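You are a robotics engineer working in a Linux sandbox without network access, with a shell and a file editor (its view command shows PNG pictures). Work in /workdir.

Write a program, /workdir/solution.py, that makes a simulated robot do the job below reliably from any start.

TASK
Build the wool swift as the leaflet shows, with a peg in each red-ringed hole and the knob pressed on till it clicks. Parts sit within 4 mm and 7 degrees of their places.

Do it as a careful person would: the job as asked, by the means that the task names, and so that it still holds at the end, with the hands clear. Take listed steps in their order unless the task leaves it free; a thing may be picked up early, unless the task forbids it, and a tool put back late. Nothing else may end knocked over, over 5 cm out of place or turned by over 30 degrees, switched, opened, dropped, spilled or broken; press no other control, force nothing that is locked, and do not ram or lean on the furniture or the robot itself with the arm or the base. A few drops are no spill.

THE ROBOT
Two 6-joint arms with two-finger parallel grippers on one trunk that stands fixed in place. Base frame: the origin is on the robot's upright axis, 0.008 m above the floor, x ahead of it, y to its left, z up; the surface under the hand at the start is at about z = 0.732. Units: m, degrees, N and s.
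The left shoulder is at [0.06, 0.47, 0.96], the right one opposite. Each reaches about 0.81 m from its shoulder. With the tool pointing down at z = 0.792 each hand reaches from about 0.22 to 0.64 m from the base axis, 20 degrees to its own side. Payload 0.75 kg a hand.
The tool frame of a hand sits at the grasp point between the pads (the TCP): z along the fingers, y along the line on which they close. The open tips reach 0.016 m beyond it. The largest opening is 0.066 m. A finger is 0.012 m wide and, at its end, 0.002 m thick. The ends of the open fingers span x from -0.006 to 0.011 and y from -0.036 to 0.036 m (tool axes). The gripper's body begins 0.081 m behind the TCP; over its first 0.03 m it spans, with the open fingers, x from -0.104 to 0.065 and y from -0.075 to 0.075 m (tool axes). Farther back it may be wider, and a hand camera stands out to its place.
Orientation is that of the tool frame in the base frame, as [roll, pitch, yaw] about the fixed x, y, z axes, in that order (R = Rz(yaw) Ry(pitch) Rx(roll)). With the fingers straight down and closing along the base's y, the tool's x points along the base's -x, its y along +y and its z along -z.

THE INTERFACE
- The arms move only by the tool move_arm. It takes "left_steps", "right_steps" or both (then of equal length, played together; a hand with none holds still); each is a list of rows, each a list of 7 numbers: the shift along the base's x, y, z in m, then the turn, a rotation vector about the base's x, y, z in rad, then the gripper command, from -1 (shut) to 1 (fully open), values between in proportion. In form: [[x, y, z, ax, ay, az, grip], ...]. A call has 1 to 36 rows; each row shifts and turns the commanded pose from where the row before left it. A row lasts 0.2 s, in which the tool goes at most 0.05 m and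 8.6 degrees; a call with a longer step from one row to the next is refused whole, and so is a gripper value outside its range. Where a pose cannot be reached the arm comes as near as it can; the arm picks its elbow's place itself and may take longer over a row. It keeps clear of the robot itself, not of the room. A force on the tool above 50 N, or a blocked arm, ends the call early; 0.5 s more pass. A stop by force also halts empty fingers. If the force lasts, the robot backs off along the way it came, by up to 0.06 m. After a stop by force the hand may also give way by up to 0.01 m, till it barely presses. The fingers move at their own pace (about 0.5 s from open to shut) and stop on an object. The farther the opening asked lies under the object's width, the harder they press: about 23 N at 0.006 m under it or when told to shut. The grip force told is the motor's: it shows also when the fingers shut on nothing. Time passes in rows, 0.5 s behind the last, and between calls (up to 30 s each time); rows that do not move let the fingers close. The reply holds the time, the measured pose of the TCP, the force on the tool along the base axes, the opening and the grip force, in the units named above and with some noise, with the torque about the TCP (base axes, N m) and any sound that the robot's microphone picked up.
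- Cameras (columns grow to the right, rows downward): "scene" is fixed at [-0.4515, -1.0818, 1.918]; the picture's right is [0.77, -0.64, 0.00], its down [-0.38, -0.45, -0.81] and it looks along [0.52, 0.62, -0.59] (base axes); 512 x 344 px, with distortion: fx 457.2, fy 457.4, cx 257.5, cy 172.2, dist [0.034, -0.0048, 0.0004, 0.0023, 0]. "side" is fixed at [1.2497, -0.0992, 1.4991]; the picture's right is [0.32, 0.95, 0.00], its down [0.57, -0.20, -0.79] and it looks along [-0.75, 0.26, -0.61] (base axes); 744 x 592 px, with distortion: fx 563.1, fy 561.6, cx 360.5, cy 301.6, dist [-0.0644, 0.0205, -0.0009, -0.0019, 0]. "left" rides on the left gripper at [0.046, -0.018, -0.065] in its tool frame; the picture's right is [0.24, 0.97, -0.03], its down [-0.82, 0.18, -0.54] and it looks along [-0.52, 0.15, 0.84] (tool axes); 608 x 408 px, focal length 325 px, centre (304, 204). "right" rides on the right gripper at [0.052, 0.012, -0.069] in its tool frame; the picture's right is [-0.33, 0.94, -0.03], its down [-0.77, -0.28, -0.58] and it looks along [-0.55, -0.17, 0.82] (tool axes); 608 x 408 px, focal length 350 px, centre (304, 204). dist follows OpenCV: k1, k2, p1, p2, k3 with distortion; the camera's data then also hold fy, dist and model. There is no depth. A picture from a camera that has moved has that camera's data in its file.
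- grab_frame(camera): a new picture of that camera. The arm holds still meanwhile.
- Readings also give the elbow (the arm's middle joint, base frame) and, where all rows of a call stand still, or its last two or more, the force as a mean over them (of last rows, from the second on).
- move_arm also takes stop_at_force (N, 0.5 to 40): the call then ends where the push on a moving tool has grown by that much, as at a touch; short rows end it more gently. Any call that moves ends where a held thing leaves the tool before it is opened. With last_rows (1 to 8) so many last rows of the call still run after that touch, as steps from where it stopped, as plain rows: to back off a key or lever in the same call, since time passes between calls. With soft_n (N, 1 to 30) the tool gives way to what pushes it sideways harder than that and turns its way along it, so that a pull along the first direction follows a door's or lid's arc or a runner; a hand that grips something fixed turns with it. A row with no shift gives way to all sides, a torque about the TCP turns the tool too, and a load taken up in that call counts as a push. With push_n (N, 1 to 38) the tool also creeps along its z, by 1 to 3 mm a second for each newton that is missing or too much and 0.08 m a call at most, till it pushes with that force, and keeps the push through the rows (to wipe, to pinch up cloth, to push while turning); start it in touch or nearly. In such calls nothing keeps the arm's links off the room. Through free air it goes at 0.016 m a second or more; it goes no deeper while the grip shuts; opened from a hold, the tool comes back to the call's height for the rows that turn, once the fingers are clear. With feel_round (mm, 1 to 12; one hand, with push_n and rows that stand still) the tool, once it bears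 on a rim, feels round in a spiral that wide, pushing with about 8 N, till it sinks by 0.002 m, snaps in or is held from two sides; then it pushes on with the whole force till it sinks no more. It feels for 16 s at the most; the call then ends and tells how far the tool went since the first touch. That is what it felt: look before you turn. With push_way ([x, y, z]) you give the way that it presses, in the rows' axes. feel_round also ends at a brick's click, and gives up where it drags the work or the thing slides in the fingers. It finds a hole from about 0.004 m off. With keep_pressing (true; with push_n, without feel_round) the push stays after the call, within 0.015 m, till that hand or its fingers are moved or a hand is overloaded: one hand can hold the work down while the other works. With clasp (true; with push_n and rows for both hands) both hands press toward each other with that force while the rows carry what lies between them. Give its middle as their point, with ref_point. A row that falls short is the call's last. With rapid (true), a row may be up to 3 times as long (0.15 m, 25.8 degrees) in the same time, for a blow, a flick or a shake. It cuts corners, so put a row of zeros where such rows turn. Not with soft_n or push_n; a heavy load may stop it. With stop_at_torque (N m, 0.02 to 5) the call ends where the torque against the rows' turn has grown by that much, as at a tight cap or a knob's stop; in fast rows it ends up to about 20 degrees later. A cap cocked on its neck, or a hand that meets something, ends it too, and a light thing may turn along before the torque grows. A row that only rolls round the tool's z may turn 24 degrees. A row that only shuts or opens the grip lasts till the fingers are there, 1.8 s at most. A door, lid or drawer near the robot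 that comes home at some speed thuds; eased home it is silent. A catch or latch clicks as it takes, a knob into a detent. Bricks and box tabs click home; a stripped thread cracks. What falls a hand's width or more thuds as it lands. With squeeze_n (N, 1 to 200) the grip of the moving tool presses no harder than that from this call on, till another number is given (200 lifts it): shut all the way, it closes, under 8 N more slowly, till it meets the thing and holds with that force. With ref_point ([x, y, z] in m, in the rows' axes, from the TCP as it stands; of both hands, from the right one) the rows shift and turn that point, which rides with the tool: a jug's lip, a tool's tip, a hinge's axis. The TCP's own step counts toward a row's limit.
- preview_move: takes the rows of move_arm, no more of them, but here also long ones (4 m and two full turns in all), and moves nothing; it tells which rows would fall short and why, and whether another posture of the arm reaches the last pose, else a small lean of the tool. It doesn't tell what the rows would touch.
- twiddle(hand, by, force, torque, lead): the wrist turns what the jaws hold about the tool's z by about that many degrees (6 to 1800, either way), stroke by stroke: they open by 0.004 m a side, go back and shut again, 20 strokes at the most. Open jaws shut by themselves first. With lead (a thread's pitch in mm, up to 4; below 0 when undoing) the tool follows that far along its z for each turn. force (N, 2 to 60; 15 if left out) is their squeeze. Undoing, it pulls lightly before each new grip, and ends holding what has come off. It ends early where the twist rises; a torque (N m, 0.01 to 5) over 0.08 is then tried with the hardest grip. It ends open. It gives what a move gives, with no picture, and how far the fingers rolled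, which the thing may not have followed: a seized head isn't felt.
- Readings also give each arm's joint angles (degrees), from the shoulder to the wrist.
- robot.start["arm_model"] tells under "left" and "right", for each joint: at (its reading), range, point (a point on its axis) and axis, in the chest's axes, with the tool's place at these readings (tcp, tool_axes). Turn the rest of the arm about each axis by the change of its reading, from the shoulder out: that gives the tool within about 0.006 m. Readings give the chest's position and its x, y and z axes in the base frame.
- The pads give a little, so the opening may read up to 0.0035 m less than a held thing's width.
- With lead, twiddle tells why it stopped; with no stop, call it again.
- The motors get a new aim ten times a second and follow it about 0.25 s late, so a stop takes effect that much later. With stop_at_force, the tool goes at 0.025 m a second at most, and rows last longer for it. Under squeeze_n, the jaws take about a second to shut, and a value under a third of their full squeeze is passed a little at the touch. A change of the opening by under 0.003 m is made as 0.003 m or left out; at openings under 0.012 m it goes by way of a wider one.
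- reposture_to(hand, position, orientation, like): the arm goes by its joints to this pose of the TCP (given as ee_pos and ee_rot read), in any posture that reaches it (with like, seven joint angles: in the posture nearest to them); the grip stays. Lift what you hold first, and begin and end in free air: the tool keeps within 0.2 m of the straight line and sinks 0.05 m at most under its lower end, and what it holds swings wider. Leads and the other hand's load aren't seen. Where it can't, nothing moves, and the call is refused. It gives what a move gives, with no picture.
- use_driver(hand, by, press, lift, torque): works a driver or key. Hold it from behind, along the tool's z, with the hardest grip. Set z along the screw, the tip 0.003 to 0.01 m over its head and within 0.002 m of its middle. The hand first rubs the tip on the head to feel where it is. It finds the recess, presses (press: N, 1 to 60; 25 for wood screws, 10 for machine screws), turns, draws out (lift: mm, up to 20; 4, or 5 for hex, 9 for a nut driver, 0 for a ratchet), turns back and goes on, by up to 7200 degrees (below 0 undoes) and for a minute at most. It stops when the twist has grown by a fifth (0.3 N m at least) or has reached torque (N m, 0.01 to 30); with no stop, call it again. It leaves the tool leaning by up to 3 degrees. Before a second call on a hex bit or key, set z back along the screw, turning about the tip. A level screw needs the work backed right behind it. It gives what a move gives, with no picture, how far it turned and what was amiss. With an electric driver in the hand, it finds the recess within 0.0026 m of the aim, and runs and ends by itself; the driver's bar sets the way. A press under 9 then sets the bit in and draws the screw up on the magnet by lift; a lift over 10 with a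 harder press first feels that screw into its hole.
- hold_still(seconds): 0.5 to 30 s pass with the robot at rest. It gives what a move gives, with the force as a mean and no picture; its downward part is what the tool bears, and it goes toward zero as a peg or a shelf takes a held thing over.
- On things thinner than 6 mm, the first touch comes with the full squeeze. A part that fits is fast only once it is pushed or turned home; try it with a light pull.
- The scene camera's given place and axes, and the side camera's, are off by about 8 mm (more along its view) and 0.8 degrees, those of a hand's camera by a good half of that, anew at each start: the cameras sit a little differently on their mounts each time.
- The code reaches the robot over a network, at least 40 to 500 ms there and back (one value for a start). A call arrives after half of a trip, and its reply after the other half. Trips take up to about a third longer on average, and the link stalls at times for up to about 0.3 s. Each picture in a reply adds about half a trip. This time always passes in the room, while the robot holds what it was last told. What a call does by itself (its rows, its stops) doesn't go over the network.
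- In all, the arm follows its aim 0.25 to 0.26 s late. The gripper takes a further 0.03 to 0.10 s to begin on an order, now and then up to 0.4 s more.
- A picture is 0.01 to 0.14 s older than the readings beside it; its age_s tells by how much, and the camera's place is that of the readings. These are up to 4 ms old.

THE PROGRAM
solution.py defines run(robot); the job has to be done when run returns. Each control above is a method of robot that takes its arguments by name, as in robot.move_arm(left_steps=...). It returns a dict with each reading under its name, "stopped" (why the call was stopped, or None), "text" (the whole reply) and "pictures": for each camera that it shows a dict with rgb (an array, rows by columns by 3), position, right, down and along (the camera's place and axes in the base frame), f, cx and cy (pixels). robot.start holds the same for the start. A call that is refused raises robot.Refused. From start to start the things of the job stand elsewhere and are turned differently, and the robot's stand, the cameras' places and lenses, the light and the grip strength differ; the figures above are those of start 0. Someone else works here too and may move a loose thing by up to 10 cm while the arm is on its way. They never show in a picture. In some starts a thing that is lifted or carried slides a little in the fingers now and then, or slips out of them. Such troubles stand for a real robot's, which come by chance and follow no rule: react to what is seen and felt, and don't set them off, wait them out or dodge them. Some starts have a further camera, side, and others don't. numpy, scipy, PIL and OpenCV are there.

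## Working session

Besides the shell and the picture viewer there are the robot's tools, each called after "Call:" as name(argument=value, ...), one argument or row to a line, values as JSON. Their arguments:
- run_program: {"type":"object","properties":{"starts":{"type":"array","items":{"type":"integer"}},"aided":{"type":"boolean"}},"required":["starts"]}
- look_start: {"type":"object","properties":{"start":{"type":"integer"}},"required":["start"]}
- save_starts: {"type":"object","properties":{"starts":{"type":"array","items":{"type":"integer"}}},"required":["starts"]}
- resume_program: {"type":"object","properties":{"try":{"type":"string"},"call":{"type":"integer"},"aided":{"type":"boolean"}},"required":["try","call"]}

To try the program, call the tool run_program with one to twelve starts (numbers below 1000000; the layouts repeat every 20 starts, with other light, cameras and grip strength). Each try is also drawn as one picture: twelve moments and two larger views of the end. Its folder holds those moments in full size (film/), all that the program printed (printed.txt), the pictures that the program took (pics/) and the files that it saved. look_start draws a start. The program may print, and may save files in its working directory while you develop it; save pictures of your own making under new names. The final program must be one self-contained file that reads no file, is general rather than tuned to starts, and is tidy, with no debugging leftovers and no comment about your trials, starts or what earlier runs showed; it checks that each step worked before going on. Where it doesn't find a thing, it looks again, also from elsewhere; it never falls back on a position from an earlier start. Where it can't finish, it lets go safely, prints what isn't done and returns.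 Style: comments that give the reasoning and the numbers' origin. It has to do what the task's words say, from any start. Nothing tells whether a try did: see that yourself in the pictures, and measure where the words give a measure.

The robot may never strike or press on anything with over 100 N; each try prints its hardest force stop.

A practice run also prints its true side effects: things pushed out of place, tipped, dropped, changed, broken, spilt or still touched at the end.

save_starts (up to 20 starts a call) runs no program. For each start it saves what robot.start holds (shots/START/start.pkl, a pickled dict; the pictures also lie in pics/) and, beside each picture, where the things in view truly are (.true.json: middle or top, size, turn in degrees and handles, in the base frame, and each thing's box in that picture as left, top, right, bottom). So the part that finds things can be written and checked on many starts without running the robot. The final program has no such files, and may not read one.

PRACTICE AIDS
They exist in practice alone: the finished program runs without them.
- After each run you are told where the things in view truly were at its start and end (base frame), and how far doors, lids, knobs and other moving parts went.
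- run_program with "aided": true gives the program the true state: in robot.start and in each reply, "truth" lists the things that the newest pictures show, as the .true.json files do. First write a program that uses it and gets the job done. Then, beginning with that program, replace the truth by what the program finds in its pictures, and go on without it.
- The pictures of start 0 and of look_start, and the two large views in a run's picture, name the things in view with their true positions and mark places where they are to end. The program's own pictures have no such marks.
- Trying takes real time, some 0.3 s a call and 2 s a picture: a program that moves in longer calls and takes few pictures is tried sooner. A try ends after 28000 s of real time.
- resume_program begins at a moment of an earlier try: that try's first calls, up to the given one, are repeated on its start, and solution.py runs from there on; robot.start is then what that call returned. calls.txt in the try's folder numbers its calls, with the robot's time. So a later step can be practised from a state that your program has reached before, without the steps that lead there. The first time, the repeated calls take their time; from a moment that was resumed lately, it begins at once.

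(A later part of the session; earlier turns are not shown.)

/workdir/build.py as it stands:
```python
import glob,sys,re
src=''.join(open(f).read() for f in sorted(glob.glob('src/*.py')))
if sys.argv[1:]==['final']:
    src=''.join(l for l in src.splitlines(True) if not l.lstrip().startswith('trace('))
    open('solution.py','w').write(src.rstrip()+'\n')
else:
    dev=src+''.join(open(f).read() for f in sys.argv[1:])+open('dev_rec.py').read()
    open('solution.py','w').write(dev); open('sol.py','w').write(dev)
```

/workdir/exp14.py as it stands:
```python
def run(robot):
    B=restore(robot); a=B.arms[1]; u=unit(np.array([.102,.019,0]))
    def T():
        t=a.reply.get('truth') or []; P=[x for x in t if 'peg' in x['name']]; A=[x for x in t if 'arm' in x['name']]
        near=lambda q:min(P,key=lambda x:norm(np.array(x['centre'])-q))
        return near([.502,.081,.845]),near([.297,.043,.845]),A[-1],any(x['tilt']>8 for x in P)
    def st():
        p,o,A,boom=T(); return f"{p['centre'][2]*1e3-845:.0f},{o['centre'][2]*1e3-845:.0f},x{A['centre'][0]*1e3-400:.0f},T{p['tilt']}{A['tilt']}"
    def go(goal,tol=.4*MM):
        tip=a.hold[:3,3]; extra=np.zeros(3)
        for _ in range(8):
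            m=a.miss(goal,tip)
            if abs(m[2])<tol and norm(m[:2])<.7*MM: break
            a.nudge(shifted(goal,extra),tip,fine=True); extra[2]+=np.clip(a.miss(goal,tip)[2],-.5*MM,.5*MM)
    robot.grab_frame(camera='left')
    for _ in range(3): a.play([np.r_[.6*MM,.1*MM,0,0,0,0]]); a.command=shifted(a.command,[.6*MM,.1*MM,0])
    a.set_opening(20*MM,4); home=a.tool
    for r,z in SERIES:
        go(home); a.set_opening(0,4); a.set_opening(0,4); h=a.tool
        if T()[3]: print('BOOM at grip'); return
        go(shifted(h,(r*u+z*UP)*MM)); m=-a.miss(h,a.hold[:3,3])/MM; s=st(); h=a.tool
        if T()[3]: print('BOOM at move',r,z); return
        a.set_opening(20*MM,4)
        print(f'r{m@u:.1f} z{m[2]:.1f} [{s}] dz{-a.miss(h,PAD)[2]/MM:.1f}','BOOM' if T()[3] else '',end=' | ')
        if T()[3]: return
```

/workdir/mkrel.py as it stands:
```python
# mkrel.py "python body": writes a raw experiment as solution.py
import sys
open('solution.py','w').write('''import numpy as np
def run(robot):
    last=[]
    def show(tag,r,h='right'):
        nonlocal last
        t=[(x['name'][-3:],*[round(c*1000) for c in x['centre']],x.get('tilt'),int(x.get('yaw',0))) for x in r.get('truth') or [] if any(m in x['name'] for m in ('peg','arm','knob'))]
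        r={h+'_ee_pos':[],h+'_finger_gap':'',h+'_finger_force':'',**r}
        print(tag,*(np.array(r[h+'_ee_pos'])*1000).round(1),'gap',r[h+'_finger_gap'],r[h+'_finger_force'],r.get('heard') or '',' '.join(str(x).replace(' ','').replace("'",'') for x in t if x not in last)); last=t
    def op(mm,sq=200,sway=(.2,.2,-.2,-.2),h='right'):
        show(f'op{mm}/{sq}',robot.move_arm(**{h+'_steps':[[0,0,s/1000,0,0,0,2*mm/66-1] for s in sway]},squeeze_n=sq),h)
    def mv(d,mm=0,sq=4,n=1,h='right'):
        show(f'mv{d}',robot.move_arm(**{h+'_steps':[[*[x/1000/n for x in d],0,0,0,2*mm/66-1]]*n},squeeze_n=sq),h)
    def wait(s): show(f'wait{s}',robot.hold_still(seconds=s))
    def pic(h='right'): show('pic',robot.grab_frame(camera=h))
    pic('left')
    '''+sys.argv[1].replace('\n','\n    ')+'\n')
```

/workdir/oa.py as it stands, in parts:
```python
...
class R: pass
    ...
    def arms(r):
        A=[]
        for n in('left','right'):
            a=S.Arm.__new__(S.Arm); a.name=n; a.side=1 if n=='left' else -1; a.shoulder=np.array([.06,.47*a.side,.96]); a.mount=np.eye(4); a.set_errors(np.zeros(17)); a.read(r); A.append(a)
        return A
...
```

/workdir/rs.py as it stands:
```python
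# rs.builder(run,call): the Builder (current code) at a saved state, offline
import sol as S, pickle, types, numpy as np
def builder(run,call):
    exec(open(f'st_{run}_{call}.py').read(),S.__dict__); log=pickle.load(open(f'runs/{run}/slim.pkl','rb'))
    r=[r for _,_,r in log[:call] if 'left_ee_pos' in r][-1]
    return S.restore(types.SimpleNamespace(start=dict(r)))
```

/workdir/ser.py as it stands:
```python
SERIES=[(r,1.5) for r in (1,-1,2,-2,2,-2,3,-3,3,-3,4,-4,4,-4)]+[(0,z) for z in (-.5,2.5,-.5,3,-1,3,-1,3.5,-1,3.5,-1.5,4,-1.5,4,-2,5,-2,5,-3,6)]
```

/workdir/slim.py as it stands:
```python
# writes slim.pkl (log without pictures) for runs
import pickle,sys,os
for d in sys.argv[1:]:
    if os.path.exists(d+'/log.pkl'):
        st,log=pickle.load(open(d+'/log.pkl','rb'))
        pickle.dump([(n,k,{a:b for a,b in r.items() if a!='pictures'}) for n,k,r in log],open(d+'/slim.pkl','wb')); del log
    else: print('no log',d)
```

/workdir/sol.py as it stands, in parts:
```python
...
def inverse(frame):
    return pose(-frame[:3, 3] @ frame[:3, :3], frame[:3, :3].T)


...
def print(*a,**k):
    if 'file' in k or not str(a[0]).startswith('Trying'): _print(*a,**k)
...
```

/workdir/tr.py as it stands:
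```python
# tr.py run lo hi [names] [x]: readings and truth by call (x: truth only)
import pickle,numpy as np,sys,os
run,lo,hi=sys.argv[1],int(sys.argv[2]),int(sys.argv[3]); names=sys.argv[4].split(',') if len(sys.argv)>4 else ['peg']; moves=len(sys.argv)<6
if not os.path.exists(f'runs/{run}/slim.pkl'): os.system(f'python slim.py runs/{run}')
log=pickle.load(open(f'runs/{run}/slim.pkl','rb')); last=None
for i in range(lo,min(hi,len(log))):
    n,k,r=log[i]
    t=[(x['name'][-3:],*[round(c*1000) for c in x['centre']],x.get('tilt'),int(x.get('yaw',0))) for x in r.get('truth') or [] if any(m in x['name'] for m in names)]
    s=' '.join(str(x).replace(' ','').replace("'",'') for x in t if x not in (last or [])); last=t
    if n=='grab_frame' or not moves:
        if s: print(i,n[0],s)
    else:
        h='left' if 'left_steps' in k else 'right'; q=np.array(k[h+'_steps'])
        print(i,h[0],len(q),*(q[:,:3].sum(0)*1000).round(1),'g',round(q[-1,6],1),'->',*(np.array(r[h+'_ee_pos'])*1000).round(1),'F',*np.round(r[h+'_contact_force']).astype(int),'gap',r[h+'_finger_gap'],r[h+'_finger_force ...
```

```bash
cd /workdir && export OMP_NUM_THREADS=1; python tr.py 034_start191 0 8 peg,arm,knob | cut -c1-250; sed -n 1,60p src/10_shape.py | grep -n -e "^PEG" -e "^ARM" -e HOLE -e "^SPINDLE" -e "^BUSH" -e "^KNOB" ; grep -n -e "^PEG" -e "^ARM" -e "^[A-Z_, ]*HOLE" -e "^SPINDLE" -e "^BUSH" -e "^KNOB" -e "^FOOT" src/10_shape.py; python -c "import mujoco" 2>&1 | tail -1
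```

```text
0 g (arm,400,62,798,0,99) (arm,399,62,798,0,11) (peg,297,43,846,0,-90) (peg,511,-125,803,0,23) (peg,383,166,845,0,-96) (peg,502,81,845,0,131) (nob,399,63,821,3,136)
1 r 1 0.6 0.1 0.0 g 0.3 -> 502.3 78.3 849.6 F -5 -6 0 gap 0.0432 0.1  (arm,401,60,798,0,96) (arm,402,60,798,0,6) (peg,339,-126,778,94,159) (peg,397,152,851,16,-122) (peg,502,56,850,20,121) (nob,402,59,821,3,139)
2 r 1 0.6 0.1 0.0 g 0.3 -> 502.3 78.3 849.6 F -6 -6 -1 gap 0.0432 0.1  (peg,407,-143,760,89,-11)
3 r 1 0.6 0.1 0.0 g 0.3 -> 502.5 78.5 851.5 F -12 -14 0 gap 0.0432 0.1  
4 r 4 0.0 0.0 0.0 g -0.4 -> 502.7 78.4 851.6 F -2 -2 0 gap 0.0213 0.1  (peg,499,57,850,19,122)
5 r 4 0.0 0.0 0.0 g -1.0 -> 503.1 78.1 851.9 F -6 -7 0 gap 0.0045 6.2  (arm,398,61,798,0,98) (arm,398,61,798,0,7) (peg,384,154,850,12,-127) (peg,493,60,850,21,125) (nob,396,60,821,4,142)
6 r 4 0.0 0.0 0.0 g -1.0 -> 503.2 78.0 851.9 F -4 -6 1 gap 0.0045 4.9  (peg,493,60,849,21,125)
151:BLOCK_HOLE, RACK_HOLES = np.array([-76.5, -255, 0]), np.array([(x, y, 1) for x in (44, 124) for y in (-280, -350)])
152:FOOT, ARM = (220, 36, 24), (335, 30, 20)
153:PEG_HOLES, LANDS = (-150, -113, -76, 76, 113, 150), (131, 161, 95)   # along an arm; the lands are clear of holes
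154:CENTRE_HOLE, PEG_HOLE, KNOB_HOLE, RING = 11.8, 10.2, 7.5, 21   # diameters as they show, within the holes' chamfers
155:SPINDLE = [(4.4, 0), (5, 1), (5, 57.5), (3.25, 57.5), (3.25, 67.5), (2.4, 69)]
156:BUSH = [(18.2, 0), (19, 0.8), (19, 15.2), (18.2, 16)]
157:KNOB = [(12, 0), (15, 2.5), (15, 15.5), (12, 21.5), (7, 24), (2, 25.5)]
158:PEG = [(3.6, 0), (4.5, 1), (4.5, 13), (8, 13), (8, 18), (6.5, 25.5), (6.5, 91), (9.4, 97.7), (9.3, 102), (7.2, 106.5),
```

```bash
cd /workdir && sed -i "s/    robot.grab_frame(camera='left')/    robot.grab_frame(camera='left'); a.opening,a.squeeze=0,4/; s/    a.set_opening(20\*MM,4); home=a.tool/    robot.hold_still(seconds=1); a.set_opening(20*MM,4); home=a.tool; print(st())/" exp14.py && python build.py st_029_start191_623.py exp14.py ser.py
```

```text
(no output)
```

Call:
resume_program(
  try="029_start191",
  call=623,
  aided=true,
)

```text
start 191: the program ran to its end; ended at 1060 s after 17 calls; force stops 0; side effects: swift peg4 was dropped, not set down; picture: runs/035_start191/film.png
truly, at the start (base frame, m): swift foot middle [0.484, 0.023, 0.763], turned -112.0 degrees; cross foot middle [0.378, 0.357, 0.763], turned -177.0 degrees; steel spindle middle [0.325, -0.114, 0.783], turned 49.0 degrees; nylon bush middle [0.543, -0.06, 0.759], turned -49.0 degrees; swift arm middle [0.378, 0.412, 0.761], turned 179.0 degrees; swift arm middle [0.346, 0.579, 0.758], turned 50.0 degrees; skein peg middle [0.437, -0.13, 0.803], turned -86.0 degrees; skein peg middle [0.511, -0.125, 0.803], turned 23.0 degrees; skein peg middle [0.441, -0.195, 0.803], turned -71.0 degrees; skein peg middle [0.515, -0.19, 0.803], turned 155.0 degrees; red knob middle [0.29, -0.039, 0.763], turned 24.0 degrees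; green work board middle [0.379, 0.126, 0.757], turned -86.0 degrees
truly, at the end (base frame, m): swift foot middle [0.401, 0.062, 0.763], turned -120.0 degrees; cross foot middle [0.401, 0.061, 0.763], turned 150.0 degrees; nylon bush middle [0.4, 0.061, 0.781], turned 18.0 degrees; swift arm middle [0.4, 0.061, 0.798], turned 147.0 degrees; swift arm middle [0.4, 0.06, 0.798], turned 57.0 degrees; skein peg middle [0.415, -0.05, 0.76], turned -24.0 degrees; skein peg middle [0.511, -0.125, 0.803], turned 23.0 degrees; skein peg middle [0.374, 0.267, 0.759], turned -131.0 degrees; skein peg middle [0.436, 0.238, 0.766], turned 90.0 degrees; red knob middle [0.4, 0.06, 0.821], turned 149.0 degrees; green work board middle [0.379, 0.126, 0.757], turned -86.0 degrees; yellow long-sleeved top middle [0.686, -0.031, 0.771], its own corners (two of the hem, then the upper outer ends) [[0.657, -0.114, 0.744], [0.606, 0.025, 0.746], [0.675, 0.064, 0.753], [0.706, -0.027, 0.746]], the middle of its top edge [0.724, -0.001, 0.766], 17% lying open; green shorts middle [0.673, 0.265, 0.774], its own corners (two of the hem, then the upper outer ends) [[0.724, 0.229, 0.743], [0.697, 0.337, 0.744], [0.719, 0.355, 0.768], [0.767, 0.229, 0.747]], the middle of its top edge [0.676, 0.351, 0.788], 20% lying open
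1,0,x-1,T10
r1.2 z0.3 [1,0,x0,T30] dz-1.2 BOOM |
```

```bash
cd /workdir && export OMP_NUM_THREADS=1; python tr.py 035_start191 0 18 peg,arm,knob | cut -c1-250; python - <<'E'
import rs, sol as S, numpy as np
B=rs.builder('029_start191',623); a=B.arms[1]
np.set_printoptions(suppress=True,precision=3)
print(S.inverse(a.hold), a.tool, B.scale, a.joints/S.DEG)
E
grep -h "grip peg" runs/029_start*/trace.txt | cut -c1-120 | head -20
```

```text
0 g (arm,400,62,798,0,99) (arm,399,62,798,0,11) (peg,297,43,846,0,-90) (peg,511,-125,803,0,23) (peg,383,166,845,0,-96) (peg,502,81,845,0,131) (nob,399,63,821,3,136)
1 r 1 0.6 0.1 0.0 g -1.0 -> 501.3 78.9 850.7 F 1 1 0 gap 0.0111 5.8  (peg,382,166,845,0,-96)
2 r 1 0.6 0.1 0.0 g -1.0 -> 501.3 78.9 850.7 F 1 2 1 gap 0.0111 5.0  
3 r 1 0.6 0.1 0.0 g -1.0 -> 501.4 79.0 851.0 F -12 -14 -1 gap 0.0111 5.9  
[[-0.767  0.001  0.642 -0.002]
 [ 0.     1.    -0.001 -0.   ]
 [-0.642 -0.    -0.767  0.056]
 [ 0.     0.     0.     1.   ]] [[-0.387 -0.864  0.323  0.505]
 [-0.661  0.504  0.556  0.076]
 [-0.643  0.001 -0.766  0.852]
 [ 0.     0.     0.     1.   ]] 0.92228028660954 [ 49.205  57.512  45.59   11.442  37.752 -16.232]
[425] grip peg 1 right at [ 0.  0. 50.] lean 35.0 play 26.0 take [ 10.3  35.6  94.3  46.2  38.5 -89.4]
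[502] grip peg 2 right at [ 0.  0. 50.] lean 15.0 play 26.0 take [ 31.5  43.4  72.4 -16.9  56.9  60.6]
[592] grip peg 3 right at [ 0.  0. 50.] lean 35.0 play 26.0 take [  8.8  43.1  79.6  37.5  36.9 -69.9]
[666] grip peg 4 right at [ 0.  0. 50.] lean 25.0 play 26.0 take [24.7 48.4 65.2 -1.6 42.2 -1.9]
[395] grip peg 1 right at [ 0.  0. 50.] lean 40.0 play 26.0 take [   4.9   34.1  103.1   57.9   43.9 -114.4]
[512] grip peg 2 right at [ 0.  0. 74.] lean 50.0 play 26.0 take [ 44.6  46.9  77.  -52.1  73.3 122. ]
[659] grip peg 3 right at [ 0.  0. 50.] lean 15.0 play 26.0 take [ 12.9  44.   73.6  13.6  51.6 -56. ]
[740] grip peg 4 right at [ 0.  0. 50.] lean 15.0 play 26.0 take [23.4 45.8 70.  -0.8 47.7  1.6]
[421] grip peg 1 right at [ 0.  0. 50.] lean 35.0 play 26.0 take [  -4.7   30.1  104.3   51.    44.3 -103.6]
[524] grip peg 2 right at [ 0.  0. 50.] lean 15.0 play 26.0 take [ 21.7  34.   89.7 -17.1  52.   77.2]
[598] grip peg 3 right at [ 0.  0. 50.] lean 35.0 play 26.0 take [ -4.5  41.7  81.6  43.2  52.2 -92.9]
[668] grip peg 4 right at [ 0.  0. 50.] lean 15.0 play 26.0 take [16.  42.9 72.9 -8.4 52.1 33.7]
[380] grip peg 1 right at [ 0.  0. 50.] lean 25.0 play 26.0 take [  8.   28.2 108.1  33.8  38.9 -89.9]
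[450] grip peg 2 right at [ 0.  0. 50.] lean 15.0 play 26.0 take [ 30.5  34.4  93.3 -22.6  49.8  78.1]
[523] grip peg 3 right at [ 0.  0. 50.] lean 30.0 play 26.0 take [  6.3  36.   94.8  36.   37.8 -80. ]
[683] grip peg 4 right at [ 0.  0. 50.] lean 15.0 play 26.0 take [ 27.1  45.1  72.7 -17.1  53.9  49.9]
[768] grip peg 3 right at [ 0.  0. 50.] lean 25.0 play 26.0 take [ 23.1  39.5  86.1 -35.1  49.5  84.2]
[1028] grip peg 1 right at [-4.8  0.  76.8] lean 60.0 play 26.0 take [25.4 61.5 52.  22.  83.7 56.1]
[1156] grip peg 2 right at [ 5.5  0.  74. ] lean -90.0 play 12.0 take [ 57.2  31.  111.9  -2.   16.6  36.6]
[1203] grip peg 2 right at [ 4.5  0.  53.2] lean -55.0 play 26.0 take [ 33.1  37.8 103.9 -36.3  64.3 143.7]Traceback (most recent call last):
  File "/workdir/tr.py", line 13, in <module>
    h='left' if 'left_steps' in k else 'right'; q=np.array(k[h+'_steps'])
                                                           ~^^^^^^^^^^^^
KeyError: 'right_steps'
```

```bash
cd /workdir && python mkrel.py "op(12.4,4); op(12.4,4); op(43,4)
for d in ([1.5,0,0],[0,1.5,0],[-3,0,0],[0,-3,0],[3,0,0],[0,3,0]):
    op(0,4); mv(d); op(12.4,4); op(20,4)"
```

```text
(no output)
```

Call:
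resume_program(
  try="029_start191",
  call=623,
  aided=true,
)

```text
start 191: the program ran to its end; ended at 1091 s after 28 calls; force stops 0; side effects: swift peg1 is still touched; picture: runs/036_start191/film.png
truly, at the start (base frame, m): swift foot middle [0.484, 0.023, 0.763], turned -112.0 degrees; cross foot middle [0.378, 0.357, 0.763], turned -177.0 degrees; steel spindle middle [0.325, -0.114, 0.783], turned 49.0 degrees; nylon bush middle [0.543, -0.06, 0.759], turned -49.0 degrees; swift arm middle [0.378, 0.412, 0.761], turned 179.0 degrees; swift arm middle [0.346, 0.579, 0.758], turned 50.0 degrees; skein peg middle [0.437, -0.13, 0.803], turned -86.0 degrees; skein peg middle [0.511, -0.125, 0.803], turned 23.0 degrees; skein peg middle [0.441, -0.195, 0.803], turned -71.0 degrees; skein peg middle [0.515, -0.19, 0.803], turned 155.0 degrees; red knob middle [0.29, -0.039, 0.763], turned 24.0 degrees; green work board middle [0.379, 0.126, 0.757], turned -86.0 degrees
truly, at the end (base frame, m): swift foot middle [0.401, 0.061, 0.763], turned -120.0 degrees; cross foot middle [0.401, 0.061, 0.763], turned 150.0 degrees; nylon bush middle [0.402, 0.062, 0.781], turned 3.0 degrees; swift arm middle [0.403, 0.062, 0.798], turned 103.0 degrees; swift arm middle [0.403, 0.062, 0.798], turned 13.0 degrees; skein peg middle [0.065, 0.097, 0.148], turned 33.0 degrees; skein peg middle [0.511, -0.125, 0.803], turned 23.0 degrees; skein peg middle [0.436, 0.182, 0.76], turned 152.0 degrees; skein peg middle [0.511, 0.194, 0.759], turned 65.0 degrees; red knob middle [0.403, 0.063, 0.821], turned 140.0 degrees; green work board middle [0.379, 0.126, 0.757], turned -86.0 degrees; yellow long-sleeved top middle [0.686, -0.031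, 0.771], its own corners (two of the hem, then the upper outer ends) [[0.657, -0.114, 0.744], [0.606, 0.025, 0.746], [0.675, 0.064, 0.753], [0.706, -0.027, 0.746]], the middle of its top edge [0.724, -0.001, 0.766], 17% lying open; green shorts middle [0.673, 0.265, 0.774], its own corners (two of the hem, then the upper outer ends) [[0.724, 0.229, 0.743], [0.697, 0.337, 0.744], [0.719, 0.355, 0.768], [0.767, 0.229, 0.747]], the middle of its top edge [0.676, 0.351, 0.788], 20% lying open
pic gap    (arm,400,62,798,0,99) (arm,399,62,798,0,11) (peg,297,43,846,0,-90) (peg,511,-125,803,0,23) (peg,383,166,845,0,-96) (peg,502,81,845,0,131) (nob,399,63,821,3,136)
op12.4/4 501.8 78.9 850.2 gap 0.0123 0.0  (arm,403,62,798,0,103) (arm,403,62,798,1,13) (peg,120,34,534,130,-94) (peg,441,180,760,89,153) (peg,495,154,762,86,75) (nob,404,63,821,3,140)
op12.4/4 501.9 79.1 850.3 gap 0.0123 0.1 thud, thud (arm,403,62,798,0,13) (peg,65,97,148,89,33) (peg,436,182,760,89,152) (peg,511,194,759,89,65) (nob,403,63,821,3,140)
op43/4 501.5 77.6 849.3 gap 0.0435 0.1  
op0/4 502.6 77.9 849.4 gap 0.0 17.5  
mv[1.5, 0, 0] 502.6 77.9 849.4 gap 0.0 17.0  
op12.4/4 502.2 78.2 848.9 gap 0.012 0.0  
op20/4 501.8 78.3 849.0 gap 0.0201 0.1  
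op0/4 502.1 78.5 851.3 gap 0.0 13.1  
mv[0, 1.5, 0] 502.7 78.9 853.1 gap 0.0 13.4  
op12.4/4 502.7 79.4 853.4 gap 0.012 0.0  
op20/4 502.4 79.6 853.7 gap 0.0201 0.0  
op0/4 503.1 80.3 857.5 gap 0.0 13.3  
mv[-3, 0, 0] 501.8 80.2 854.7 gap 0.0 12.4  
op12.4/4 501.3 80.2 852.8 gap 0.012 0.1  
op20/4 501.6 79.5 851.3 gap 0.0201 0.0  
op0/4 501.6 79.5 851.3 gap 0.0 13.1  
mv[0, -3, 0] 499.1 77.6 844.2 gap 0.0 13.3  
op12.4/4 498.9 77.4 843.0 gap 0.012 0.1  
op20/4 498.8 77.4 843.0 gap 0.0201 0.0  
op0/4 498.7 77.5 843.0 gap 0.0 4.5  
mv[3, 0, 0] 500.2 76.7 845.6 gap 0.0 4.6  
op12.4/4 500.5 76.3 845.6 gap 0.012 0.1  
op20/4 501.2 75.9 845.5 gap 0.0201 0.2  
op0/4 502.2 76.1 846.4 gap 0.0 13.0  
mv[0, 3, 0] 503.8 78.2 852.7 gap 0.0 13.0  
op12.4/4 504.3 79.1 856.3 gap 0.012 0.1  
op20/4 504.2 79.1 856.4 gap 0.0201 0.1
```

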